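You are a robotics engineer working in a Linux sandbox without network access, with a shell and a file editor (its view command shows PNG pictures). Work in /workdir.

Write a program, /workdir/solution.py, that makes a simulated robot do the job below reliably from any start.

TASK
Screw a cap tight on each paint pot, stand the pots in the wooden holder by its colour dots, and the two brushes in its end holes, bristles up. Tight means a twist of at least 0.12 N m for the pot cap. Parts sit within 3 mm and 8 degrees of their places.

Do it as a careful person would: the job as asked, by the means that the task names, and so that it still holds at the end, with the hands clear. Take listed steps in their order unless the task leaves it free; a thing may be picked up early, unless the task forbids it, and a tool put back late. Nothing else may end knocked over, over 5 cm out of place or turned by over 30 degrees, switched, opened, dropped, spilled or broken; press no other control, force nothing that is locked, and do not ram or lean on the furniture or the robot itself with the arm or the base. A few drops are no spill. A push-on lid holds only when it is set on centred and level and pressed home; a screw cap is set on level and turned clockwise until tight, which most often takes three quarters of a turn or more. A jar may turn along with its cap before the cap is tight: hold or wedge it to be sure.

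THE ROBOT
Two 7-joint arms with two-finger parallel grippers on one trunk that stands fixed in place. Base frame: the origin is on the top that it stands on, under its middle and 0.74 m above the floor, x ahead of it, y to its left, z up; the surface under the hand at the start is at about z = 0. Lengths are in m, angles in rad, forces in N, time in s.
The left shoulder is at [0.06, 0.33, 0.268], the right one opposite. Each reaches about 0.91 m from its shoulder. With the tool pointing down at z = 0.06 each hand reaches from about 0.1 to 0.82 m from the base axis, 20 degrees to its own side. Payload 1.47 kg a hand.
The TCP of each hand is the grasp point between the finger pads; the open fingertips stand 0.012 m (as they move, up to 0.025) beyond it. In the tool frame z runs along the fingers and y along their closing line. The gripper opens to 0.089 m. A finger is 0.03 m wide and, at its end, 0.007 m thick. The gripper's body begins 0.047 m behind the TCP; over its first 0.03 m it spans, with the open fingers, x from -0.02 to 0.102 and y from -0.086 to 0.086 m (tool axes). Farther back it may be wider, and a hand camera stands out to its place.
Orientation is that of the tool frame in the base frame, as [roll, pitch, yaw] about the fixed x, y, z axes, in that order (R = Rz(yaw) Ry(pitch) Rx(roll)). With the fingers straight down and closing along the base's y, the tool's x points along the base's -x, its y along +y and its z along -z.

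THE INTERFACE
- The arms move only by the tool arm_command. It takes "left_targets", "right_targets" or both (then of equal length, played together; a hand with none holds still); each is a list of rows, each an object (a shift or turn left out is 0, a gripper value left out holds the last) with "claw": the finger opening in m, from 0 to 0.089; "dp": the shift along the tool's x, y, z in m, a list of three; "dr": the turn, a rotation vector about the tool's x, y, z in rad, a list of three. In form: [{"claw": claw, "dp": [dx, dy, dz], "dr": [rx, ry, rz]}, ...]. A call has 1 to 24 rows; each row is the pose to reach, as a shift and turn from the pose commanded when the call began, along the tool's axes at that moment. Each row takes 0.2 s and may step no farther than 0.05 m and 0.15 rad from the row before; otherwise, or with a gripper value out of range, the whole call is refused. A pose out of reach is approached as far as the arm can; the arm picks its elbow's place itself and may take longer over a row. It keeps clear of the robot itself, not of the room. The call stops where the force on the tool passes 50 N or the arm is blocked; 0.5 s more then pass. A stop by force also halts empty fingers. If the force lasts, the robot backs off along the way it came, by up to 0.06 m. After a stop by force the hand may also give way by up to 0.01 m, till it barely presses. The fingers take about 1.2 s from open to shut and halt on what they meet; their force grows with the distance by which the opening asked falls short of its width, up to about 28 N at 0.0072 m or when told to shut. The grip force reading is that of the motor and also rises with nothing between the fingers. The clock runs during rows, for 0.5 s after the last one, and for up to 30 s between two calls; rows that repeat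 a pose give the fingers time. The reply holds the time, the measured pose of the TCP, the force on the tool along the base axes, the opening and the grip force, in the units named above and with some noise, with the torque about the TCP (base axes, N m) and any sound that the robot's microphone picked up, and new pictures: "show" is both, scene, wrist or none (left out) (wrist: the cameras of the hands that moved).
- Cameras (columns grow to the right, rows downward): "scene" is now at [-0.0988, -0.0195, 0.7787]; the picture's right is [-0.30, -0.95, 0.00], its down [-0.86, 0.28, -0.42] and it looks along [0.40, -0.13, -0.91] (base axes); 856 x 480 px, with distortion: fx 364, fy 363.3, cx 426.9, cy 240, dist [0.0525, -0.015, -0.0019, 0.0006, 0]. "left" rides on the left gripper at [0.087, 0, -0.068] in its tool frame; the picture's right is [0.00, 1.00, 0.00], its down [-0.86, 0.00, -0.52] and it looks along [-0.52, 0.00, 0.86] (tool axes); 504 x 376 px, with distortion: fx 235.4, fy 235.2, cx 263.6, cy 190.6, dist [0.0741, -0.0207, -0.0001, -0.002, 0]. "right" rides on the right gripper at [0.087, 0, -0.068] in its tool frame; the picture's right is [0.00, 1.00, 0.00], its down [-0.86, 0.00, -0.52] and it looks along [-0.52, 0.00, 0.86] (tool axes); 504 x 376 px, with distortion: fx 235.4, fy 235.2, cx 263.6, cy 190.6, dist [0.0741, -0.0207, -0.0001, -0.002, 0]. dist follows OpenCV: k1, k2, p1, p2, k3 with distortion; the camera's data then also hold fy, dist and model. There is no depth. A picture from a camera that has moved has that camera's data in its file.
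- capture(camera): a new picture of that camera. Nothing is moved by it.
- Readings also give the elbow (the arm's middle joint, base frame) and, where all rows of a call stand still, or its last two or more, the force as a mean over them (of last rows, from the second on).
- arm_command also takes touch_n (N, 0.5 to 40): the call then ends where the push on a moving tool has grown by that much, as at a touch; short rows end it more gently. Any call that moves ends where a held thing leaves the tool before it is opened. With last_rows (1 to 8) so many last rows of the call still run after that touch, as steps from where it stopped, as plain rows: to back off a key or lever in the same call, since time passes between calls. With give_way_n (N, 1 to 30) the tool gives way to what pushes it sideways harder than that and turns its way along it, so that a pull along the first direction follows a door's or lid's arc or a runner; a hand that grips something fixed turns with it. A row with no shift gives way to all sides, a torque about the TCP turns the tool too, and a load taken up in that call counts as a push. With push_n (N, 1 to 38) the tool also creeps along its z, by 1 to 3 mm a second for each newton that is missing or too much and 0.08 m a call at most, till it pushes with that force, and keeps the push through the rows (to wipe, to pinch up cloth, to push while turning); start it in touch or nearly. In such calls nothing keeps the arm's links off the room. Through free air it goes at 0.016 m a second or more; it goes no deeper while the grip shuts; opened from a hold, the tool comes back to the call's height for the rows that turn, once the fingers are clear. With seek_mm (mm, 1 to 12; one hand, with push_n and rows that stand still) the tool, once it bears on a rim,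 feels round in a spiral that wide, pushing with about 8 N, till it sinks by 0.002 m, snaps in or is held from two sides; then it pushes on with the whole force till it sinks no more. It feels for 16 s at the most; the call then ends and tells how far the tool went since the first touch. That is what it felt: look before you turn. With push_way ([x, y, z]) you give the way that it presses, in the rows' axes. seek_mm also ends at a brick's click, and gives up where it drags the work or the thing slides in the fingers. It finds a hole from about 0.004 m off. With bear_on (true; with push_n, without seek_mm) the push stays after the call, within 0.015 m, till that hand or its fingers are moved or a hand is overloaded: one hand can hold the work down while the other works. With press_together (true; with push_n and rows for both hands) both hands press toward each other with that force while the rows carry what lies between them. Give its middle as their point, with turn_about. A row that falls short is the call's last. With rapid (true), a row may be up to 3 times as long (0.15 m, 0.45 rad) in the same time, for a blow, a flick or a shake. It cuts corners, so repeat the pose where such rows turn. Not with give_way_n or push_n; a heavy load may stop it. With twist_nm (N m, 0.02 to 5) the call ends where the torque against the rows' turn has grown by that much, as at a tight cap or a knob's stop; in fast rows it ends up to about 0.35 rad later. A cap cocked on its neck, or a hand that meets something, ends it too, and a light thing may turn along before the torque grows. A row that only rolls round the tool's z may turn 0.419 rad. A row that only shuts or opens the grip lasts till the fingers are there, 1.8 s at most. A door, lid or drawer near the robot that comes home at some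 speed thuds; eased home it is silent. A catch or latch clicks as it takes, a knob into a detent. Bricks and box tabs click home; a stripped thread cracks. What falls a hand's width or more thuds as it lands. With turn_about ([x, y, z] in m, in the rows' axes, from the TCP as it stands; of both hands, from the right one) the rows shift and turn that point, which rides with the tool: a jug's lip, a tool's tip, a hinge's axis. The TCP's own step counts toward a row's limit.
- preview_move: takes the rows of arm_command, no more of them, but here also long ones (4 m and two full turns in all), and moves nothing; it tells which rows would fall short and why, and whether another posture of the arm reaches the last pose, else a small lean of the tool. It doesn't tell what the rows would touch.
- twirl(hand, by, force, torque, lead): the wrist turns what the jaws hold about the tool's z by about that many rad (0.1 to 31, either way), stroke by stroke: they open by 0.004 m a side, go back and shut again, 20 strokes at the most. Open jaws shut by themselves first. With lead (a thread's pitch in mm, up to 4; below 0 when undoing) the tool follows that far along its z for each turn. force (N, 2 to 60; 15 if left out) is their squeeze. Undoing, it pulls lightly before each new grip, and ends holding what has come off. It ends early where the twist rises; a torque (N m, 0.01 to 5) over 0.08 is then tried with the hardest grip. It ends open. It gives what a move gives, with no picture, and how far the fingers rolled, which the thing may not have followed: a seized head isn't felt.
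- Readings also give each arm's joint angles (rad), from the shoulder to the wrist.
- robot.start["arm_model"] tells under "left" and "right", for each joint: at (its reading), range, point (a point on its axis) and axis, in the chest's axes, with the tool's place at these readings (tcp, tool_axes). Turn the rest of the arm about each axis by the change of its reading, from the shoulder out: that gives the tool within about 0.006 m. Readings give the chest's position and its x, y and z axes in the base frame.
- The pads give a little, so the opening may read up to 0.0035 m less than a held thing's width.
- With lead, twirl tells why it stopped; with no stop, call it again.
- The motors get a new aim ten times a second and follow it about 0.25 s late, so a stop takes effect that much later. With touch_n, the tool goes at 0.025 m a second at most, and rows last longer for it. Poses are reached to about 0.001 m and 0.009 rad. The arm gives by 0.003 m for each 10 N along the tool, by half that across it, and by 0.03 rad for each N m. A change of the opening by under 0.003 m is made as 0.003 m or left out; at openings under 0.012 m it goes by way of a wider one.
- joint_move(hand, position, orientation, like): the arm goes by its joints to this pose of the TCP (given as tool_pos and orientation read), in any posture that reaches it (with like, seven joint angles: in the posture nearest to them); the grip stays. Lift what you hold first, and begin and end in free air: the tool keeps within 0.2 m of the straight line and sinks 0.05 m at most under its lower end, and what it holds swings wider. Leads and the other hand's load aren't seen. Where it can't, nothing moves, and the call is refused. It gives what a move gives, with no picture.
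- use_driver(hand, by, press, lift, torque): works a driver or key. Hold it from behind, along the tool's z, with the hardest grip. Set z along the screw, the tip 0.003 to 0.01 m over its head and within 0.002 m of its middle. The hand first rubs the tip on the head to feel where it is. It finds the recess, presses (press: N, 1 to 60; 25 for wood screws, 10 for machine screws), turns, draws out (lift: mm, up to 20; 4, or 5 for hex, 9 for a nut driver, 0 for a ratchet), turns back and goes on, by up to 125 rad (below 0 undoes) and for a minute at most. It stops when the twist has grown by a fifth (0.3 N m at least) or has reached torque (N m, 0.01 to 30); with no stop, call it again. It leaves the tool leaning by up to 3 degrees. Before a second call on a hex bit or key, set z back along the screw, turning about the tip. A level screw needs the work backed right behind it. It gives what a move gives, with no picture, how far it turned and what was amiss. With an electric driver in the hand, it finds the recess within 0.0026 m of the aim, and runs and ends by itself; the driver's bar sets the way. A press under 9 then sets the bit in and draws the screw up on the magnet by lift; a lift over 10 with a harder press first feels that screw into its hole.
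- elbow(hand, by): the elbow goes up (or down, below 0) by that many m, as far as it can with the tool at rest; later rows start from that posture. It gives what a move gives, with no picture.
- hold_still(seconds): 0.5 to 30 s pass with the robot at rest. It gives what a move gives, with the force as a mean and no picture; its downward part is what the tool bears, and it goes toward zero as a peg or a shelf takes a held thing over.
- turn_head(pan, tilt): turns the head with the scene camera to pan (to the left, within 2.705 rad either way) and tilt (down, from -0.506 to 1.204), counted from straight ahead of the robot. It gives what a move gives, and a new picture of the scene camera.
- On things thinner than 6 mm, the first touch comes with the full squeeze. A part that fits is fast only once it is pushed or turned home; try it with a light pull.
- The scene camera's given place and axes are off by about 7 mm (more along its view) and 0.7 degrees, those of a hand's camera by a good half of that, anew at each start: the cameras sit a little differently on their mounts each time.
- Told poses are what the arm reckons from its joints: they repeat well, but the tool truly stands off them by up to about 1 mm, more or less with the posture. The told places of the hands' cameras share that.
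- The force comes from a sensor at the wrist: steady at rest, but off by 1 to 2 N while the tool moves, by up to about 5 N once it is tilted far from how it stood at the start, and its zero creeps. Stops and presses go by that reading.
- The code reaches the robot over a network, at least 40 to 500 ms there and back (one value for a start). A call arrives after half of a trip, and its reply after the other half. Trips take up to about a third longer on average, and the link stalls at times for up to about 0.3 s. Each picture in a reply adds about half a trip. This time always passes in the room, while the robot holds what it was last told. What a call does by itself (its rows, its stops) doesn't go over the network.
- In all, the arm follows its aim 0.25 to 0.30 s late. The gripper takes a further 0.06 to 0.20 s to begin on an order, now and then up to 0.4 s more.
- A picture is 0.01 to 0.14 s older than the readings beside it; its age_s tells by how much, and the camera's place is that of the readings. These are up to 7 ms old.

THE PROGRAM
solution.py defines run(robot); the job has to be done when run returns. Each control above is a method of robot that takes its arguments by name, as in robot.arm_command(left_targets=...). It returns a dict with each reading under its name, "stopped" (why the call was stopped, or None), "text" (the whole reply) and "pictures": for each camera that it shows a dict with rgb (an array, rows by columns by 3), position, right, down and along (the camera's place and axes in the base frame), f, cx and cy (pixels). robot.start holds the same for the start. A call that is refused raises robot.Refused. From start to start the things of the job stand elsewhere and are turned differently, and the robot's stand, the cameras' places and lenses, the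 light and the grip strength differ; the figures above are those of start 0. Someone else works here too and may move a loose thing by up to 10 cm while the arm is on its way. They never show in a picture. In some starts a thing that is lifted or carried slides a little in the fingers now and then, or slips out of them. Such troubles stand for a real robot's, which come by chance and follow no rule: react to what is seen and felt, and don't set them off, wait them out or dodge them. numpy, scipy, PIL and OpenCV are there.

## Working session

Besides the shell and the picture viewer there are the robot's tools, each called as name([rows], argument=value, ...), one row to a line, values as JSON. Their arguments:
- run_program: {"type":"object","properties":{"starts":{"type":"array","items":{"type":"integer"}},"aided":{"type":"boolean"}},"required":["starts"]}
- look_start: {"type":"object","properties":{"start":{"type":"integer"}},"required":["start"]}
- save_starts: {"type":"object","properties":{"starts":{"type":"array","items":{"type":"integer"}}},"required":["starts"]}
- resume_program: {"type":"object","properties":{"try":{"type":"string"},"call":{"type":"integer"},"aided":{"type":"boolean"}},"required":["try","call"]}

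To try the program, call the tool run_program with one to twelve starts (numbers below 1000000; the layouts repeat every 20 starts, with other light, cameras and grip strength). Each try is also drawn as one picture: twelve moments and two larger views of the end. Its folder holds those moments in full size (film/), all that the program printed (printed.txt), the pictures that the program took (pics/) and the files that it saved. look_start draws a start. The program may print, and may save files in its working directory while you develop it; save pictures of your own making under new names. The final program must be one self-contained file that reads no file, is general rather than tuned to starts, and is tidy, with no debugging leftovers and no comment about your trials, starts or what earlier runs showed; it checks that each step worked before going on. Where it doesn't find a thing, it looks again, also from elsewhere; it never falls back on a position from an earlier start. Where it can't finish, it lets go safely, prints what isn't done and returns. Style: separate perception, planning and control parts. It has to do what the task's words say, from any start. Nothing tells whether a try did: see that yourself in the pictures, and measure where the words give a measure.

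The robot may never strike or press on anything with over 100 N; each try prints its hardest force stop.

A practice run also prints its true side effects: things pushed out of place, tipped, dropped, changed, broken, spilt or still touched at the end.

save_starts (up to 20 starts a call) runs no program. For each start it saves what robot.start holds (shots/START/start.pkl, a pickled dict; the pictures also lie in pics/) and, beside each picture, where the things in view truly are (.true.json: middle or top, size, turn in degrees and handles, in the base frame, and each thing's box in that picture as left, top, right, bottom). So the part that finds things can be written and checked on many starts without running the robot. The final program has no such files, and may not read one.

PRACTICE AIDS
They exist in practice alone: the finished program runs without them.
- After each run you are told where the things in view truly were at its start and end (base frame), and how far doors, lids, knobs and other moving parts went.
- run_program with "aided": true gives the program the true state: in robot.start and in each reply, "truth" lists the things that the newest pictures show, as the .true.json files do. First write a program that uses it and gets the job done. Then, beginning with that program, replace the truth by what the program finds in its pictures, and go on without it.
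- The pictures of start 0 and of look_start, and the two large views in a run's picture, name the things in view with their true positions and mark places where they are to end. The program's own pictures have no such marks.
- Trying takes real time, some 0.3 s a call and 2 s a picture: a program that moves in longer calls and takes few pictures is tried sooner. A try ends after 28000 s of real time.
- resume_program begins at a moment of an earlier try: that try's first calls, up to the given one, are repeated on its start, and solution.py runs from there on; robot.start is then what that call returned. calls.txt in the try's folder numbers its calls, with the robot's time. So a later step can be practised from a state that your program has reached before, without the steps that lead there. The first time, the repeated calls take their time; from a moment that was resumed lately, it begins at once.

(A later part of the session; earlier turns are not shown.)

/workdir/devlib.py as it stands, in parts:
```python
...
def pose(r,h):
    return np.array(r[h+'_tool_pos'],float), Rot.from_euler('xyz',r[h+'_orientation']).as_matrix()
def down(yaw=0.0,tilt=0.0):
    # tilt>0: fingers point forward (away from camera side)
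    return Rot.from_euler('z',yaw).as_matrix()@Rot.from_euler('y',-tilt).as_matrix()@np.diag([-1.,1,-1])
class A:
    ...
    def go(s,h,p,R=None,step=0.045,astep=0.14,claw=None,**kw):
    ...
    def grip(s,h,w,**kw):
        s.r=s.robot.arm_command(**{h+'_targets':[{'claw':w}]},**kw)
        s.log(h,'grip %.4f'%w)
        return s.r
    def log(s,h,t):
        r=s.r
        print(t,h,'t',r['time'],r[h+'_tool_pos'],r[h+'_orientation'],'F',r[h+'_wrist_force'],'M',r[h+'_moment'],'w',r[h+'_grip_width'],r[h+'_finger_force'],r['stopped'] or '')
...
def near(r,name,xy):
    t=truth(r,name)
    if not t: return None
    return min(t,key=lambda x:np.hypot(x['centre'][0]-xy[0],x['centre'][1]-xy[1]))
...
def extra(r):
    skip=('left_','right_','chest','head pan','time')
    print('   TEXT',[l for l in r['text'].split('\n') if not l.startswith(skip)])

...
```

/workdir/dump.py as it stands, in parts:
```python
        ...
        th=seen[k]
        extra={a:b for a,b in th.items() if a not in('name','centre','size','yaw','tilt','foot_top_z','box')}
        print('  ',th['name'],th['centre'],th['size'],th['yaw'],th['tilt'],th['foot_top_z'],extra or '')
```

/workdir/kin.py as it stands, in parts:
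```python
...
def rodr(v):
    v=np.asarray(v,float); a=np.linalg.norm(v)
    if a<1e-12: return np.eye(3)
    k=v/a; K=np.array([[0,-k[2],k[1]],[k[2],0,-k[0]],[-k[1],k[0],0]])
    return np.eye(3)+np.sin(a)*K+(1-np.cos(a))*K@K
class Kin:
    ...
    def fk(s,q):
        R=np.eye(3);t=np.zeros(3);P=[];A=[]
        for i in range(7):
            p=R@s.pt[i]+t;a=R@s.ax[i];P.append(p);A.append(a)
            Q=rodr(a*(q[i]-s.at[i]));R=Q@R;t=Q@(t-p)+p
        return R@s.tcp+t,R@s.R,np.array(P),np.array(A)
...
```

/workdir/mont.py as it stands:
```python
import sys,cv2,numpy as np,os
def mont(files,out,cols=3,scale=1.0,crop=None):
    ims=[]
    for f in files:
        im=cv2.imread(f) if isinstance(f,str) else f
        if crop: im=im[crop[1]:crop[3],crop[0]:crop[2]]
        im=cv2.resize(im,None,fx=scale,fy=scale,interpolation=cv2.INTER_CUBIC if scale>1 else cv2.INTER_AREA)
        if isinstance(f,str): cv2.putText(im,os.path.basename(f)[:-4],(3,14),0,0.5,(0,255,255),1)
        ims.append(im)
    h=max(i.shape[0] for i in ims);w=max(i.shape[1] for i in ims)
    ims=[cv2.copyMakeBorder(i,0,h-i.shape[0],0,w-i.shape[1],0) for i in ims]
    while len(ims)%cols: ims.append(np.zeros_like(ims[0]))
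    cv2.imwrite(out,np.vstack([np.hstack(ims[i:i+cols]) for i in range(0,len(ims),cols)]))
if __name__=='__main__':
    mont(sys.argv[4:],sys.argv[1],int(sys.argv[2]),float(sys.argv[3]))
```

```bash
cd /workdir && grep -v TEXT runs/006_start9/printed.txt | head -42 | sed "s/{'name': //; s/'foot_top_z'//; s/'centre'://" | cut -c1-170
```

```text
turn right t 19.9 [0.4619, -0.1075, 0.0724] [3.141, -0.014, 0.876] F [-3.6, -1.9, 18.8] M [-0.03, 0.02, 0.01] w 0.0345 24.2 
   TRUE 'pot cap',  [0.462, -0.107, 0.053], 'yaw': 169.0, 'tilt': 1, : [0.046, 0.059]}
   TRUE 'paint pot',  [0.462, -0.107, 0.031], 'yaw': -95.0, 'tilt': 1, : [0.009, 0.053]}
turn right t 21.3 [0.4623, -0.1072, 0.0721] [-3.138, -0.014, 0.171] F [-2.2, -2.0, 19.0] M [-0.12, -0.02, 0.0] w 0.0345 23.6 
   TRUE 'pot cap',  [0.463, -0.107, 0.052], 'yaw': 129.0, 'tilt': 1, : [0.045, 0.059]}
   TRUE 'paint pot',  [0.463, -0.107, 0.031], 'yaw': -96.0, 'tilt': 1, : [0.009, 0.053]}
turn right t 22.7 [0.4625, -0.107, 0.0715] [-3.129, -0.011, -0.529] F [-1.9, -1.9, 19.8] M [-0.2, 0.03, 0.01] w 0.0345 24.1 
   TRUE 'pot cap',  [0.463, -0.107, 0.052], 'yaw': 89.0, 'tilt': 1, : [0.045, 0.059]}
   TRUE 'paint pot',  [0.463, -0.107, 0.031], 'yaw': -97.0, 'tilt': 0, : [0.009, 0.053]}
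turn right t 24.1 [0.4626, -0.1067, 0.0711] [-3.129, 0.002, -1.227] F [-1.7, -1.7, 19.6] M [-0.12, 0.07, 0.02] w 0.0345 23.7 
   TRUE 'pot cap',  [0.463, -0.107, 0.052], 'yaw': 49.0, 'tilt': 0, : [0.045, 0.058]}
   TRUE 'paint pot',  [0.463, -0.106, 0.031], 'yaw': -98.0, 'tilt': 0, : [0.009, 0.052]}
grip 0.0450 right t 25.3 [0.4586, -0.1086, 0.0599] [-3.138, 0.003, -1.227] F [-0.3, 0.1, -0.1] M [-0.02, -0.05, 0.0] w 0.0456 0.0 
turn right t 28.3 [0.4596, -0.1092, 0.0599] [3.142, 0.002, 1.573] F [-0.1, 0.1, -0.1] M [-0.02, -0.01, -0.01] w 0.0456 0.1 
grip 0.0000 right t 29.7 [0.4597, -0.1092, 0.0599] [3.142, 0.002, 1.573] F [0.0, 0.1, 0.0] M [-0.02, -0.01, 0.0] w 0.0341 24.2 
turn right t 31.1 [0.462, -0.1074, 0.0592] [3.135, -0.009, 0.874] F [-4.1, -1.5, 19.4] M [-0.04, 0.12, 0.02] w 0.0341 24.1 
   TRUE 'pot cap',  [0.463, -0.107, 0.051], 'yaw': 8.0, 'tilt': 0, : [0.045, 0.058]}
   TRUE 'paint pot',  [0.463, -0.107, 0.031], 'yaw': -106.0, 'tilt': 0, : [0.009, 0.052]}
turn right t 32.6 [0.4625, -0.1071, 0.0588] [-3.136, -0.012, 0.171] F [-3.7, -0.1, 18.0] M [-0.03, 0.02, -0.02] w 0.0341 23.7 
   TRUE 'pot cap',  [0.464, -0.107, 0.051], 'yaw': -33.0, 'tilt': 1, : [0.044, 0.058]}
   TRUE 'paint pot',  [0.464, -0.107, 0.031], 'yaw': -107.0, 'tilt': 1, : [0.009, 0.053]}
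turn right t 34.2 [0.4634, -0.107, 0.0584] [-3.131, -0.009, -0.527] F [-2.1, 0.3, 19.2] M [-0.14, 0.0, -0.01] w 0.0341 24.0 
   TRUE 'pot cap',  [0.464, -0.107, 0.051], 'yaw': -73.0, 'tilt': 1, : [0.044, 0.058]}
   TRUE 'paint pot',  [0.464, -0.107, 0.031], 'yaw': -108.0, 'tilt': 1, : [0.009, 0.053]}
turn right t 35.6 [0.464, -0.1065, 0.0582] [-3.13, 0.003, -1.225] F [-2.3, -0.2, 19.7] M [-0.15, 0.01, 0.02] w 0.0341 23.7 
   TRUE 'pot cap',  [0.465, -0.107, 0.05], 'yaw': -113.0, 'tilt': 1, : [0.043, 0.057]}
   TRUE 'paint pot',  [0.465, -0.107, 0.031], 'yaw': -109.0, 'tilt': 1, : [0.009, 0.053]}
grip 0.0450 right t 36.6 [0.4593, -0.1094, 0.0472] [-3.14, -0.002, -1.227] F [-0.1, 0.3, -0.3] M [-0.04, 0.0, 0.0] w 0.0452 0.1 
turn right t 38.8 [0.4598, -0.1094, 0.0472] [3.137, -0.004, 1.572] F [-0.3, -0.1, -0.3] M [0.01, -0.04, 0.0] w 0.0452 0.0 
grip 0.0000 right t 40.0 [0.4599, -0.1092, 0.0472] [3.137, -0.004, 1.571] F [-0.2, 0.1, 0.0] M [-0.02, -0.03, 0.0] w 0.0331 24.1 
turn right t 41.4 [0.4628, -0.1076, 0.0467] [3.14, -0.01, 0.875] F [-4.5, -2.1, 19.6] M [-0.08, 0.03, 0.02] w 0.0331 24.5 
   TRUE 'pot cap',  [0.463, -0.107, 0.05], 'yaw': -156.0, 'tilt': 0, : [0.043, 0.057]}
   TRUE 'paint pot',  [0.463, -0.107, 0.031], 'yaw': -119.0, 'tilt': 0, : [0.009, 0.052]}
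turn right t 42.8 [0.4634, -0.1072, 0.0462] [-3.14, -0.014, 0.175] F [-2.7, -1.8, 19.4] M [-0.1, -0.04, 0.01] w 0.0331 23.3 
   TRUE 'pot cap',  [0.464, -0.107, 0.05], 'yaw': 164.0, 'tilt': 0, : [0.043, 0.057]}
   TRUE 'paint pot',  [0.464, -0.107, 0.031], 'yaw': -120.0, 'tilt': 0, : [0.009, 0.052]}
turn right t 44.2 [0.4638, -0.1074, 0.0458] [-3.128, -0.007, -0.525] F [-2.9, -0.3, 19.3] M [-0.17, -0.07, 0.0] w 0.0331 24.2 
   TRUE 'pot cap',  [0.464, -0.107, 0.049], 'yaw': 123.0, 'tilt': 1, : [0.042, 0.057]}
   TRUE 'paint pot',  [0.464, -0.107, 0.031], 'yaw': -121.0, 'tilt': 1, : [0.009, 0.053]}
turn right t 45.6 [0.4641, -0.1067, 0.0454] [-3.131, 0.002, -1.225] F [-1.9, 0.0, 19.6] M [-0.15, 0.01, 0.02] w 0.0331 23.9 
   TRUE 'pot cap',  [0.464, -0.107, 0.049], 'yaw': 83.0, 'tilt': 1, : [0.042, 0.056]}
   TRUE 'paint pot',  [0.464, -0.107, 0.031], 'yaw': -122.0, 'tilt': 1, : [0.009, 0.053]}
```

```bash
cd /workdir && cat > solution.py <<'E'
import sys; sys.path.insert(0,'/workdir')
from devlib import *
def st(r,pot):
    c=near(r,'cap',pot);p=near(r,'paint pot',pot)
    print('     cap',c['centre'],c['yaw'],c['tilt'],'pot',p['centre'],p['yaw'],p['tilt'],'rel',(c['yaw']-p['yaw'])%360)
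def run(robot):
    a=A(robot); h='right'; pot=np.array([0.459,-0.109])
    def turn(ang,n,pre=0,**kw):
        a.r=robot.arm_command(right_targets=[{'dr':[0,0,0]}]*pre+[{'dr':[0,0,ang*(i+1)/n]} for i in range(n)],**kw); a.log(h,'turn')
    for s in range(3):
        turn(2.8,8,pre=3,push_n=12,show='wrist'); st(a.r,pot); extra(a.r)
        a.r=robot.arm_command(right_targets=[{'claw':0.046}]);a.log(h,'open')
        p,R=pose(a.r,h)
        a.go(h,[*pot,0.072-0.0013*(s+1)],Rot.from_euler('z',1.4).as_matrix()@R,astep=0.14)
        a.go(h,[*pot,0.072-0.0013*(s+1)],down(-np.pi/2),astep=0.14)
        a.grip(h,0.0)
    for f in [20,20,20,35,35,35]:
        turn(0.4,8,pre=2,push_n=f,bear_on=True,show='wrist'); st(a.r,pot)
E
```

```text
(no output)
```

resume_program(try="005_start9", call=12, aided=true)

```text
start 9: the program ran to its end; ended at 68 s after 21 calls; force stops 0; side effects: paints board is still touched; pot yellow is still touched; pot pink cap is still touched; picture: runs/007_start9/film.png
truly, at the start (base frame, m): paint pot middle [0.459, -0.109, 0.031], turned -90.0 degrees; paint pot middle [0.481, 0.125, 0.031], turned -33.0 degrees; paint pot middle [0.459, -0.231, 0.031], turned 114.0 degrees; paint pot middle [0.459, -0.041, 0.031], turned -80.0 degrees; paint pot middle [0.459, -0.177, 0.031], turned -103.0 degrees; paint pot middle [0.459, 0.028, 0.031], turned -74.0 degrees; chubby brush middle [0.358, 0.16, 0.025], turned -90.0 degrees; chubby brush middle [0.358, -0.31, 0.025], turned -90.0 degrees; pot cap middle [0.24, 0.132, 0.016], turned 44.0 degrees; pot cap middle [0.287, 0.045, 0.016], turned 170.0 degrees; pot cap middle [0.216, -0.001, 0.016], turned 160.0 degrees; pot cap middle [0.257, -0.109, 0.016],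 turned -150.0 degrees; pot cap middle [0.265, -0.177, 0.016], turned -110.0 degrees; pot cap middle [0.221, -0.243, 0.016], turned -152.0 degrees; paints leaflet middle [0.621, -0.075, 0.142], turned -90.0 degrees; paint holder middle [0.357, -0.075, 0.021], turned -90.0 degrees
truly, at the end (base frame, m): paint pot middle [0.472, -0.111, 0.031], turned -177.0 degrees; paint pot middle [0.481, 0.125, 0.031], turned -33.0 degrees; paint pot middle [0.459, -0.231, 0.031], turned 114.0 degrees; paint pot middle [0.459, -0.041, 0.031], turned -80.0 degrees; paint pot middle [0.459, -0.177, 0.031], turned -103.0 degrees; paint pot middle [0.459, 0.028, 0.031], turned -74.0 degrees; chubby brush middle [0.358, 0.16, 0.025], turned -90.0 degrees; chubby brush middle [0.358, -0.31, 0.025], turned -90.0 degrees; pot cap middle [0.24, 0.132, 0.016], turned 44.0 degrees; pot cap middle [0.287, 0.045, 0.016], turned 170.0 degrees; pot cap middle [0.216, -0.001, 0.016], turned 160.0 degrees; pot cap middle [0.472, -0.111, 0.049], turned -44.0 degrees; pot cap middle [0.265, -0.177, 0.016], turned -110.0 degrees; pot cap middle [0.221, -0.243, 0.016], turned -152.0 degrees; paints project board middle [0.462, -0.075, 0.013], turned -90.0 degrees; paint holder middle [0.357, -0.075, 0.021], turned -90.0 degrees
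067, 0.0697] [-3.135, 0.009, -1.234] F [-0.2, 0.3, -0.4] M [-0.05, -0.03, 0.0] w 0.0464 0.0 
go right t 37.2 [0.4564, -0.1105, 0.0625] [3.14, 0.012, 0.17] F [-0.1, 0.1, -0.3] M [-0.01, -0.01, 0.0] w 0.0464 0.0 
go right t 40.0 [0.4597, -0.1094, 0.0692] [-3.136, -0.002, 1.571] F [-0.1, 0.2, -0.1] M [-0.03, -0.02, 0.0] w 0.0464 0.0 
grip 0.0000 right t 41.2 [0.4592, -0.1098, 0.0692] [-3.136, -0.002, 1.569] F [-0.2, 0.1, 0.0] M [-0.02, -0.04, 0.0] w 0.0341 23.9 
turn right t 44.0 [0.4631, -0.1072, 0.068] [-3.128, 0.002, -1.232] F [0.7, 1.8, 11.4] M [0.02, -0.09, 0.02] w 0.0341 23.9 
     cap [0.464, -0.109, 0.049] 86.0 1 pot [0.465, -0.109, 0.031] -109.0 1 rel 195.0
   TEXT ["right joints allow a turn about the tool's z of: [2.094, -4.887]"]
open right t 45.6 [0.4629, -0.1076, 0.0681] [-3.129, 0.002, -1.232] F [-0.3, 0.2, 0.0] M [-0.03, -0.04, 0.0] w 0.046 0.1 
go right t 48.2 [0.4558, -0.1109, 0.0603] [-3.133, 0.018, 0.168] F [-0.1, 0.2, -0.2] M [-0.03, 0.0, 0.0] w 0.046 0.0 
go right t 51.0 [0.4584, -0.109, 0.0687] [-3.141, -0.003, 1.573] F [-0.4, 0.3, -0.4] M [-0.04, -0.05, 0.0] w 0.046 0.0 
grip 0.0000 right t 52.4 [0.4585, -0.1093, 0.0684] [-3.141, -0.002, 1.571] F [-0.3, -0.1, 0.0] M [0.01, -0.01, 0.0] w 0.0341 23.2 
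turn right t 54.9 [0.4621, -0.107, 0.0677] [3.135, -0.009, 1.174] F [-3.0, -1.7, 18.6] M [-0.06, -0.01, 0.01] w 0.0341 24.2 
     cap [0.463, -0.106, 0.049] 64.0 0 pot [0.463, -0.107, 0.031] -110.0 0 rel 174.0
turn right t 57.6 [0.4626, -0.1066, 0.0674] [3.138, -0.019, 0.773] F [-2.8, 0.0, 18.4] M [0.03, 0.01, 0.03] w 0.0341 23.8 
     cap [0.464, -0.106, 0.049] 41.0 0 pot [0.463, -0.106, 0.031] -111.0 0 rel 152.0
turn right t 60.3 [0.464, -0.1054, 0.0673] [-3.136, -0.019, 0.373] F [-1.9, 0.2, 20.8] M [-0.14, -0.08, 0.03] w 0.0341 24.0 
     cap [0.465, -0.105, 0.049] 18.0 0 pot [0.465, -0.105, 0.031] -120.0 0 rel 138.0
turn right t 62.9 [0.4652, -0.1046, 0.0426] [-3.126, -0.021, -0.023] F [1.6, 1.3, 22.8] M [0.0, -0.05, 0.03] w 0.0335 23.7 
     cap [0.465, -0.104, 0.048] 5.0 0 pot [0.465, -0.104, 0.031] -129.0 0 rel 134.0
turn right t 65.5 [0.4702, -0.1085, 0.0339] [-3.135, -0.016, -0.424] F [1.6, -6.8, 35.1] M [-0.49, 0.29, 0.29] w 0.0331 23.5 
     cap [0.471, -0.109, 0.049] -21.0 0 pot [0.471, -0.109, 0.031] -154.0 0 rel 133.0
turn right t 68.1 [0.4713, -0.1105, 0.034] [-3.129, -0.009, -0.827] F [4.1, -10.6, 35.1] M [-0.49, 0.34, 0.34] w 0.0331 23.8 
     cap [0.472, -0.111, 0.049] -44.0 0 pot [0.472, -0.111, 0.031] -177.0 0 rel 133.0
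```

```bash
cd /workdir && cat > geo.py <<'E'
import numpy as np,cv2,json
def K(p): return np.array([[p['f'],0,p['cx']],[0,p['fy'],p['cy']],[0,0,1]])
def ray(p,u,v):
    x,y=cv2.undistortPoints(np.array([[[u,v]]],float),K(p),np.array(p['dist'],float))[0,0]
    return np.array(p['position']),x*np.array(p['right'])+y*np.array(p['down'])+np.array(p['along'])
def onz(p,u,v,z):
    o,r=ray(p,u,v); return o+r*(z-o[2])/r[2]
def proj(p,X):
    X=np.asarray(X,float); R=np.array([p['right'],p['down'],p['along']]); c=(X-p['position'])@R.T
    x,y=c[...,0]/c[...,2],c[...,1]/c[...,2]; k1,k2,p1,p2,k3=p['dist']; r2=x*x+y*y; g=1+k1*r2+k2*r2*r2
    return np.stack([p['f']*(x*g+2*p1*x*y+p2*(r2+2*x*x))+p['cx'],p['fy']*(y*g+p1*(r2+2*y*y)+2*p2*x*y)+p['cy']],-1)
def ortho(p,z,x0,x1,y0,y1,res):
    xs=np.arange(x1,x0,-res);ys=np.arange(y1,y0,-res)
    X=np.stack([*np.meshgrid(xs,ys,indexing='ij'),np.full((len(xs),len(ys)),z)],-1)
    uv=proj(p,X).astype(np.float32)
    return cv2.remap(p['rgb'],uv[...,0],uv[...,1],cv2.INTER_CUBIC)
def load(f):
    p=json.load(open(f+'.json')); p['rgb']=cv2.imread(f+'.png')[...,::-1].copy(); return p
E
python3 -c "
from geo import *
import pickle
from mont import mont
ims=[]
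for s in [3,6,15,18]:
    p=pickle.load(open(f'shots/{s}/start.pkl','rb'))['pictures']['scene']
    im=ortho(p,0,-0.3,0.9,-0.9,0.9,0.002)[...,::-1].copy()
    for x in np.arange(-0.2,0.9,0.1):
        for y in np.arange(-0.8,0.9,0.1):
            cv2.circle(im,(int((0.9-y)/0.002),int((0.9-x)/0.002)),2,(0,0,255) if abs(x)>.01 and abs(y)>.01 else (255,0,0),-1)
    ims.append(im)
mont(ims,'view/m.png',2)
"
```

```text
(no output)
```

View /workdir/view/m.png

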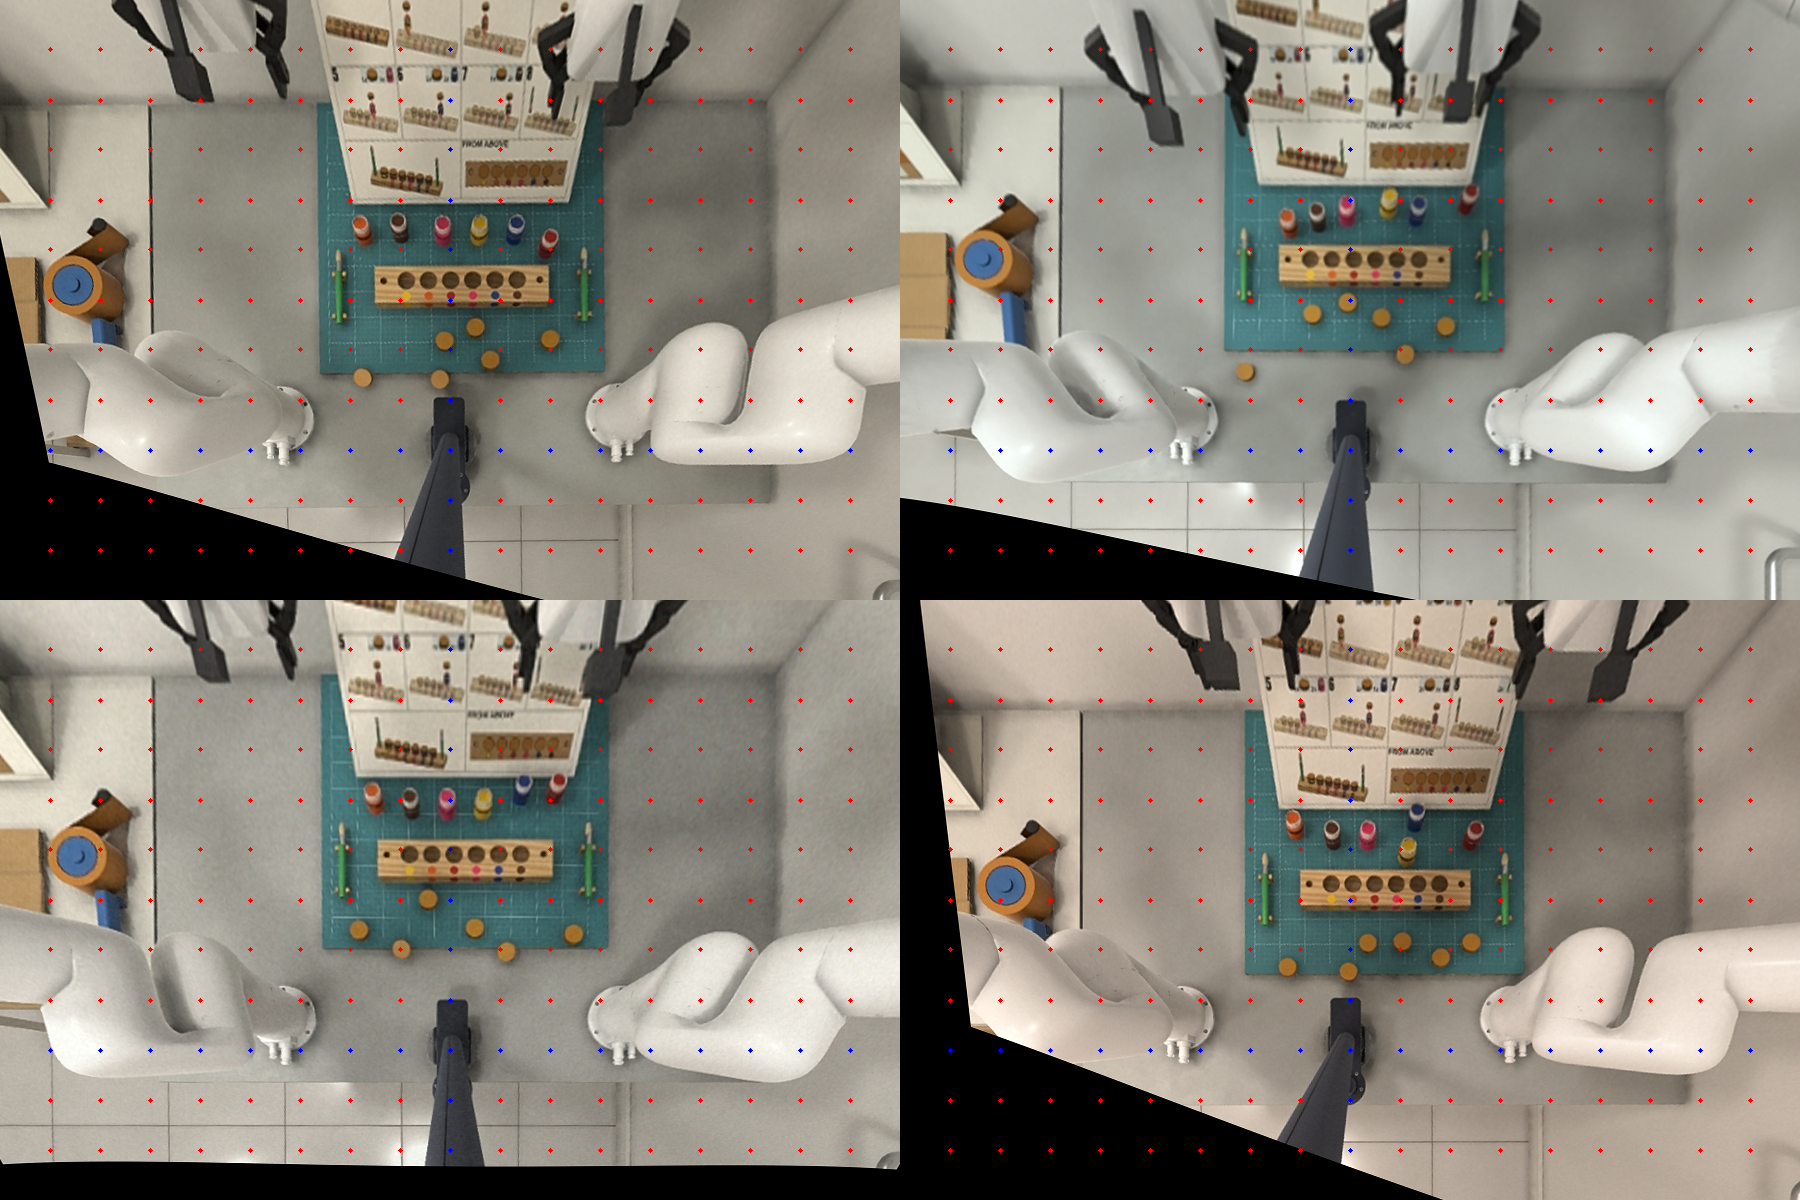

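```bash
cd /workdir && cat > t_ik.py <<'E'
from kin import *
from devlib import down
np.set_printoptions(precision=2,suppress=True,linewidth=170)
d=pickle.load(open('shots/9/start.pkl','rb'))
k=Kin(d,'left')
def side(az,t):
    z=np.array([np.cos(az)*np.cos(t),np.sin(az)*np.cos(t),-np.sin(t)])
    y=np.array([np.sin(az),-np.cos(az),0]); return np.c_[np.cross(y,z),y,z]
rng=np.random.default_rng(0)
def ik(p,R,q0):
    q=np.array(q0,float)
    for _ in range(200):
        x,Q,P,A=k.fk(q)
        e=np.r_[p-x,0.3*Rot.from_matrix(R@Q.T).as_rotvec()]
        J=np.vstack([np.cross(A,x-P).T,0.3*A.T]); dq=J.T@np.linalg.solve(J@J.T+1e-4*np.eye(6),e)
        dq*=min(1,0.3/max(1e-9,np.abs(dq).max())); q=np.clip(q+dq,k.rng[:,0]+0.05,k.rng[:,1]-0.05)
        if np.abs(dq).max()<1e-4: break
    return q,np.linalg.norm(e)
for V in [(0.25,-0.05,0.095),(0.3,-0.1,0.095)]:
  for az in [-60,-90,-110]:
    R=side(np.radians(az),0); print(V,az)
    sols=[]
    for i in range(40):
        q0=[rng.uniform(-0.5,1.5),rng.uniform(-.5,1),rng.uniform(-1,1),2.3,rng.uniform(-2.5,2.5),rng.uniform(-1.5,2),rng.uniform(-2,2)]
        q,e=ik(np.array(V),R,q0)
        if e<1e-3: P=k.fk(q)[2]; sols.append((abs(q[2])+abs(q[0])*.3,q,P[3],P[5]))
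    sols.sort(key=lambda s:s[0]); seen=[]
    for s in sols:
        if all(np.abs(s[1]-o).max()>0.9 for o in seen): seen.append(s[1]); print('   q',s[1],'elbow',s[2],'wrist',s[3])
E
python3 t_ik.py
```

```text
(0.25, -0.05, 0.095) -60
   q [0.36 0.49 0.61 2.92 3.   1.73 2.84] elbow [0.22 0.24 0.51] wrist [0.15 0.17 0.17]
   q [ 1.55  0.4  -0.26  2.92 -2.89  1.7  -3.  ] elbow [0.08 0.17 0.52] wrist [0.12 0.16 0.17]
   q [-0.16  1.84  0.85  2.7  -0.76 -1.61 -1.54] elbow [0.34 0.33 0.16] wrist [0.06 0.13 0.09]
   q [ 2.27  1.57 -0.75  2.7   0.76 -1.61  1.25] elbow [-0.1   0.08  0.23] wrist [0.19 0.2  0.07]
   q [ 2.98 -1.84 -2.29  2.7  -0.76 -1.61 -1.54] elbow [0.34 0.33 0.16] wrist [0.06 0.13 0.09]
(0.25, -0.05, 0.095) -90
   q [ 0.35  1.08  0.24  2.54 -1.07 -1.61 -0.51] elbow [0.32 0.22 0.36] wrist [0.21 0.2  0.03]
   q [0.02 0.49 0.52 2.73 2.08 1.37 3.  ] elbow [0.24 0.3  0.5 ] wrist [0.26 0.2  0.17]
   q [-0.77  1.69  0.72  2.69 -1.21 -0.55 -1.13] elbow [0.29 0.5  0.19] wrist [0.18 0.2  0.06]
   q [ 1.29  0.5  -0.59  2.79  2.34  1.81 -3.  ] elbow [0.14 0.17 0.5 ] wrist [0.24 0.2  0.17]
   q [-1.06  2.    0.91  2.38 -3.   -0.1   0.66] elbow [0.22 0.53 0.12] wrist [0.3  0.2  0.03]
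   q [-1.16  2.01  1.02  2.83  0.44 -0.3  -2.67] elbow [0.2  0.55 0.12] wrist [0.22 0.2  0.16]
   q [ 2.28  1.34 -0.91  2.84 -2.83  2.12 -2.05] elbow [-0.1   0.08  0.3 ] wrist [0.18 0.2  0.13]
   q [-1.28 -0.83  2.19  2.84  2.72  2.08 -2.66] elbow [0.03 0.09 0.44] wrist [0.21 0.2  0.16]
   q [ 2.78 -1.38 -2.51  2.62 -1.25 -0.99 -0.84] elbow [0.35 0.41 0.28] wrist [0.19 0.2  0.04]
(0.25, -0.05, 0.095) -110
   q [ 0.52  1.04 -0.01  2.26 -1.41 -1.61 -0.16] elbow [0.3  0.19 0.37] wrist [0.32 0.19 0.02]
   q [ 0.86  0.52 -0.34  2.53  1.8   1.71 -3.  ] elbow [0.2 0.2 0.5] wrist [0.32 0.19 0.17]
   q [-0.57  0.92  1.01  2.53  1.37  0.84 -3.  ] elbow [0.29 0.43 0.42] wrist [0.32 0.19 0.17]
   q [ 2.17  1.86 -0.96  2.62 -2.51  2.47 -1.62] elbow [-0.06  0.08  0.16] wrist [0.26 0.21 0.1 ]
   q [ 2.4  -1.19 -2.    2.56  1.15  0.57 -2.9 ] elbow [0.3  0.48 0.36] wrist [0.32 0.19 0.17]
   q [ 2.79 -1.34 -2.47  2.24 -1.94 -0.84 -0.06] elbow [0.35 0.4  0.3 ] wrist [0.33 0.18 0.02]
(0.3, -0.1, 0.095) -60
   q [ 1.51  0.46 -0.36  2.72 -3.    1.56 -2.99] elbow [0.09 0.16 0.51] wrist [0.17 0.11 0.17]
   q [ 0.05  1.56  0.89  2.5  -0.56 -1.61 -1.17] elbow [0.35 0.28 0.24] wrist [0.12 0.08 0.07]
   q [ 2.04  1.49 -0.84  2.49  0.56 -1.61  1.09] elbow [-0.04  0.05  0.26] wrist [0.23 0.15 0.06]
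   q [ 2.43  0.99 -0.97  2.67 -2.64  1.31 -2.38] elbow [-0.11  0.13  0.4 ] wrist [0.13 0.09 0.15]
   q [-0.13 -1.97  2.15  2.54 -2.5   0.69 -1.51] elbow [-0.19  0.25  0.13] wrist [0.11 0.08 0.09]
   q [-1.1  -1.49  2.3   2.49  0.56 -1.61  1.09] elbow [-0.04  0.05  0.26] wrist [0.23 0.15 0.06]
(0.3, -0.1, 0.095) -90
   q [ 0.55  1.04  0.11  2.3  -0.96 -1.61 -0.21] elbow [0.3  0.18 0.37] wrist [0.28 0.15 0.02]
   q [ 0.88  0.49 -0.2   2.56  2.28  1.58 -3.  ] elbow [0.18 0.19 0.5 ] wrist [0.29 0.15 0.17]
   q [-0.18  0.71  0.78  2.5   2.05  1.1   3.  ] elbow [0.28 0.33 0.47] wrist [0.31 0.15 0.17]
   q [ 1.92  1.02 -1.    2.63  2.88  2.02 -2.43] elbow [0.01 0.07 0.4 ] wrist [0.25 0.15 0.15]
   q [ 2.14  1.35 -1.03  2.64 -3.    2.04 -2.07] elbow [-0.06  0.06  0.3 ] wrist [0.23 0.15 0.13]
   q [ 2.3  -1.96 -2.11  2.63 -0.34 -0.31 -1.89] elbow [0.27 0.5  0.13] wrist [0.23 0.15 0.12]
   q [ 2.56 -1.7  -2.27  2.47 -1.19 -0.54 -0.96] elbow [0.32 0.45 0.2 ] wrist [0.24 0.15 0.05]
(0.3, -0.1, 0.095) -110
   q [ 0.52  1.1   0.03  1.98 -1.39 -1.54  0.06] elbow [0.31 0.19 0.36] wrist [0.39 0.13 0.02]
   q [ 0.39  0.59  0.17  2.31  1.73  1.44 -2.92] elbow [0.25 0.24 0.48] wrist [0.37 0.14 0.17]
   q [-0.84  1.86  1.14  2.43 -0.34  0.26 -1.75] elbow [0.28 0.5  0.16] wrist [0.31 0.16 0.11]
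   q [-0.66  1.45  1.22  2.38  0.84  0.39 -2.62] elbow [0.32 0.47 0.29] wrist [0.35 0.14 0.16]
   q [-0.52  1.91  1.3   1.83  3.   -0.56  1.26] elbow [0.32 0.42 0.16] wrist [0.45 0.11 0.07]
   q [ 1.84  1.46 -1.14  2.43  2.94  2.45 -2.16] elbow [0.03 0.03 0.28] wrist [0.33 0.15 0.14]
   q [ 1.94  1.66 -1.13  2.44 -3.    2.45 -1.9 ] elbow [0.   0.04 0.22] wrist [0.32 0.16 0.12]
   q [ 2.41 -1.6  -1.92  2.42  0.49  0.28 -2.37] elbow [0.31 0.49 0.24] wrist [0.33 0.15 0.15]
   q [ 2.65 -1.82 -1.95  1.83 -3.   -0.56  1.01] elbow [0.33 0.42 0.18] wrist [0.44 0.11 0.05]
```

```bash
cd /workdir && cat > dev2.py <<'E'
import numpy as np, pickle, time
from scipy.spatial.transform import Rotation as Rot
from kin import Kin, rodr
from devlib import tip, near, truth, extra
np.set_printoptions(precision=4,suppress=True,linewidth=170)
def rv(R): return Rot.from_matrix(R).as_rotvec()
def Rz(a): return rodr([0,0,a])
def hand(cam,lean=0.0):
    """camera side toward azimuth cam; lean>0 lifts the camera side (fingers point toward the camera's azimuth)"""
    return Rz(cam)@rodr([0,-lean,0])@np.diag([1.,-1,-1])
class Rig:
    def __init__(s,robot):
        s.robot=robot; s.r=robot.start; s.left=Arm(s,'left'); s.right=Arm(s,'right')
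class Arm:
    def __init__(s,rig,h):
        s.rig=rig;s.h=h;s.robot=rig.robot; s.sync()
    def get(s,k): return np.array(s.rig.r[s.h+'_'+k],float)
    @property
    def p(s): return s.get('tool_pos')
    @property
    def R(s): return Rot.from_euler('xyz',s.get('orientation')).as_matrix()
    def sync(s): s.ap,s.aR=s.p,s.R
    def send(s,poses,claw=None,tag='',**kw):
        for i in range(0,len(poses),24):
            rows=[{'dp':(s.aR.T@(p-s.ap)).tolist(),'dr':rv(s.aR.T@R).tolist()} for p,R in poses[i:i+24]]
            if claw is not None:
                for r in rows:r['claw']=claw
            s.rig.r=r=s.robot.arm_command(**{s.h+'_targets':rows},**kw)
            if r['stopped'] or 'out of reach' in r['text']:
                s.sync(); s.log(tag); extra(r); return False
            s.ap,s.aR=poses[i:i+24][-1]
        s.log(tag); return True
    def path(s,p,R=None,step=0.04,astep=0.14):
        p=np.array(p,float); R=s.aR if R is None else R
        d=p-s.ap; w=rv(R@s.aR.T)
        n=max(1,int(np.ceil(max(np.linalg.norm(d)/step,np.linalg.norm(w)/astep))))
        return [(s.ap+d*(i+1)/n,rodr(w*(i+1)/n)@s.aR) for i in range(n)]
    def go(s,p,R=None,step=0.04,astep=0.14,**kw):
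        return s.send(s.path(p,R,step,astep),**kw)
    def grip(s,w,**kw):
        s.rig.r=s.robot.arm_command(**{s.h+'_targets':[{'claw':w}]},**kw); s.log('grip')
    def jmove(s,p,R,like=None):
        kw={} if like is None else {'like':list(map(float,like))}
        s.rig.r=s.robot.joint_move(hand=s.h,position=list(map(float,p)),orientation=Rot.from_matrix(R).as_euler('xyz').tolist(),**kw)
        s.ap,s.aR=np.array(p,float),R; s.log('jmove'); extra(s.rig.r)
    def log(s,t=''):
        r=s.rig.r;h=s.h
        print(f"{t:6s}{h[0]} t{r['time']:.1f}",s.p,'e',np.round((s.p-s.ap)*1e3,1),np.round(rv(s.R@s.aR.T)*1e3),'F',r[h+'_wrist_force'],'M',r[h+'_moment'],'w',r[h+'_grip_width'],r[h+'_finger_force'],'q',np.round(r[h+'_joint angles'],2))
def st(r,pot):
    c=near(r,'cap',pot);p=near(r,'paint pot',pot)
    if c and p: print('     cap',c['centre'],c['yaw'],c['tilt'],'pot',p['centre'],p['yaw'],p['tilt'],'rel',(c['yaw']-p['yaw'])%360)
E
cat > solution.py <<'E'
import sys; sys.path.insert(0,'/workdir')
from dev2 import *
def run(robot):
    g=Rig(robot); R=g.right; L=g.left; pot=np.array([0.459,-0.109])
    R0=hand(np.pi/2)
    z=0.0732
    R.aR=R0; R.ap=np.array([*pot,z])
    for s in range(4):
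        R.go([*pot,z-0.004],R0,tag='press')
        R.go([*pot,z-0.0052],Rz(-2.5)@R0,astep=0.14,tag='turn',show='wrist'); st(g.r,pot)
        z=R.p[2]
        R.go([*pot,z],tag='ease')
        R.grip(0.044)
        R.send([(R.ap,Rz(2.5*(i+1)/7)@R.aR) for i in range(7)],tag='back')
        R.grip(0.0)
    for d in [0.0005]*4+[-0.0005]*4+[0.002,-0.002]:
        L.go(L.ap+[d,0,0],tag='small')
    print(robot.preview_move(left_targets=[{'dp':[0,0,0.1]},{'dp':[0,0,0.1],'dr':[0,0,-1.5]},{'dp':[0,0,0.1],'dr':[0,0,3]}]))
    Rs=hand(np.pi/2,-np.radians(80))
    L.jmove([0.27,0.08,0.2],Rs,like=[0.5,0.3,0,2.6,2.2,1.5,0])
    L.go([0.27,0.05,0.135],Rs,claw=0.06,show='both')
E
```

```text
(no output)
```

resume_program(try="005_start9", call=12, aided=true)

```text
start 9: the program ran to its end; ended at 74 s after 37 calls; force stops 0; side effects: pot pink cap is still touched; picture: runs/008_start9/film.png
truly, at the start (base frame, m): paint pot middle [0.459, -0.109, 0.031], turned -90.0 degrees; paint pot middle [0.481, 0.125, 0.031], turned -33.0 degrees; paint pot middle [0.459, -0.231, 0.031], turned 114.0 degrees; paint pot middle [0.459, -0.041, 0.031], turned -80.0 degrees; paint pot middle [0.459, -0.177, 0.031], turned -103.0 degrees; paint pot middle [0.459, 0.028, 0.031], turned -74.0 degrees; chubby brush middle [0.358, 0.16, 0.025], turned -90.0 degrees; chubby brush middle [0.358, -0.31, 0.025], turned -90.0 degrees; pot cap middle [0.24, 0.132, 0.016], turned 44.0 degrees; pot cap middle [0.287, 0.045, 0.016], turned 170.0 degrees; pot cap middle [0.216, -0.001, 0.016], turned 160.0 degrees; pot cap middle [0.257, -0.109, 0.016], turned -150.0 degrees; pot cap middle [0.265, -0.177, 0.016], turned -110.0 degrees; pot cap middle [0.221, -0.243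, 0.016], turned -152.0 degrees; paints leaflet middle [0.621, -0.075, 0.142], turned -90.0 degrees; paint holder middle [0.357, -0.075, 0.021], turned -90.0 degrees
truly, at the end (base frame, m): paint pot middle [0.46, -0.11, 0.031], turned -150.0 degrees; paint pot middle [0.481, 0.125, 0.031], turned -33.0 degrees; paint pot middle [0.459, -0.231, 0.031], turned 114.0 degrees; paint pot middle [0.459, -0.041, 0.031], turned -80.0 degrees; paint pot middle [0.459, -0.177, 0.031], turned -103.0 degrees; paint pot middle [0.459, 0.028, 0.031], turned -74.0 degrees; chubby brush middle [0.358, -0.31, 0.025], turned -90.0 degrees; pot cap middle [0.24, 0.132, 0.016], turned 44.0 degrees; pot cap middle [0.287, 0.045, 0.016], turned 170.0 degrees; pot cap middle [0.216, -0.001, 0.016], turned 160.0 degrees; pot cap middle [0.46, -0.11, 0.049], turned -5.0 degrees; pot cap middle [0.265, -0.177, 0.016], turned -110.0 degrees; pot cap middle [0.221, -0.243, 0.016], turned -152.0 degrees; paints project board middle [0.462, -0.075, 0.013], turned -90.0 degrees; paint holder middle [0.357, -0.075, 0.021], turned -90.0 degrees; paints leaflet middle [0.621, -0.075, 0.142], turned -90.0 degrees
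t pot', 'centre': [0.481, 0.125, 0.031], 'size': [0.032, 0.032, 0.044], 'yaw': -33.0, 'tilt': 0, 'foot_top_z': [0.009, 0.053]}, {'name': 'paint pot', 'centre': [0.459, -0.231, 0.031], 'size': [0.032, 0.032, 0.044], 'yaw': 114.0, 'tilt': 0, 'foot_top_z': [0.009, 0.053]}, {'name': 'paint pot', 'centre': [0.459, -0.041, 0.031], 'size': [0.032, 0.032, 0.044], 'yaw': -80.0, 'tilt': 0, 'foot_top_z': [0.009, 0.053]}, {'name': 'paint pot', 'centre': [0.459, -0.177, 0.031], 'size': [0.032, 0.032, 0.044], 'yaw': -103.0, 'tilt': 0, 'foot_top_z': [0.009, 0.053]}, {'name': 'paint pot', 'centre': [0.459, 0.028, 0.031], 'size': [0.032, 0.032, 0.044], 'yaw': -74.0, 'tilt': 0, 'foot_top_z': [0.009, 0.053]}, {'name': 'chubby brush', 'centre': [0.358, 0.16, 0.025], 'size': [0.012, 0.012, 0.142], 'yaw': -90.0, 'tilt': 90, 'foot_top_z': [0.017, 0.032]}, {'name': 'chubby brush', 'centre': [0.358, -0.31, 0.025], 'size': [0.012, 0.012, 0.142], 'yaw': -90.0, 'tilt': 90, 'foot_top_z': [0.017, 0.032]}, {'name': 'pot cap', 'centre': [0.24, 0.132, 0.016], 'size': [0.034, 0.034, 0.013], 'yaw': 44.0, 'tilt': 0, 'foot_top_z': [0.009, 0.022]}, {'name': 'pot cap', 'centre': [0.287, 0.045, 0.016], 'size': [0.034, 0.034, 0.013], 'yaw': 170.0, 'tilt': 0, 'foot_top_z': [0.009, 0.022]}, {'name': 'pot cap', 'centre': [0.216, -0.001, 0.016], 'size': [0.034, 0.034, 0.013], 'yaw': 160.0, 'tilt': 0, 'foot_top_z': [0.009, 0.022]}, {'name': 'pot cap', 'centre': [0.46, -0.11, 0.049], 'size': [0.034, 0.034, 0.013], 'yaw': -5.0, 'tilt': 0, 'foot_top_z': [0.042, 0.055]}, {'name': 'pot cap', 'centre': [0.265, -0.177, 0.016], 'size': [0.034, 0.034, 0.013], 'yaw': -110.0, 'tilt': 0, 'foot_top_z': [0.009, 0.022]}, {'name': 'pot cap', 'centre': [0.221, -0.243, 0.016], 'size': [0.034, 0.034, 0.013], 'yaw': -152.0, 'tilt': 0,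 'foot_top_z': [0.009, 0.022]}, {'name': 'paints project board', 'centre': [0.462, -0.075, 0.013], 'size': [0.56, 0.53, 0.026], 'yaw': -90.0, 'tilt': 0, 'foot_top_z': [0.0, 0.026]}, {'name': 'paint holder', 'centre': [0.357, -0.075, 0.021], 'size': [0.33, 0.068, 0.024], 'yaw': -90.0, 'tilt': 0, 'foot_top_z': [0.009, 0.033]}], 'pictures': {}}
jmove l t73.3 [0.2699 0.0798 0.1997] e [-0.1 -0.2 -0.3] [-2. -2.  4.] F [0.5, -0.2, -0.2] M [-0.01, -0.01, -0.08] w 0.0888 0.1 q [ 0.21 -0.44 -0.1   3.03  1.56  1.32  0.56]
   TEXT []
      l t74.3 [0.2694 0.0499 0.1347] e [-0.6 -0.1 -0.3] [-4. -2. -0.] F [0.3, 0.0, -0.4] M [-0.04, -0.01, -0.05] w 0.0601 0.1 q [ 0.3  -0.04 -0.04  2.94  1.78  1.34  0.24]
```

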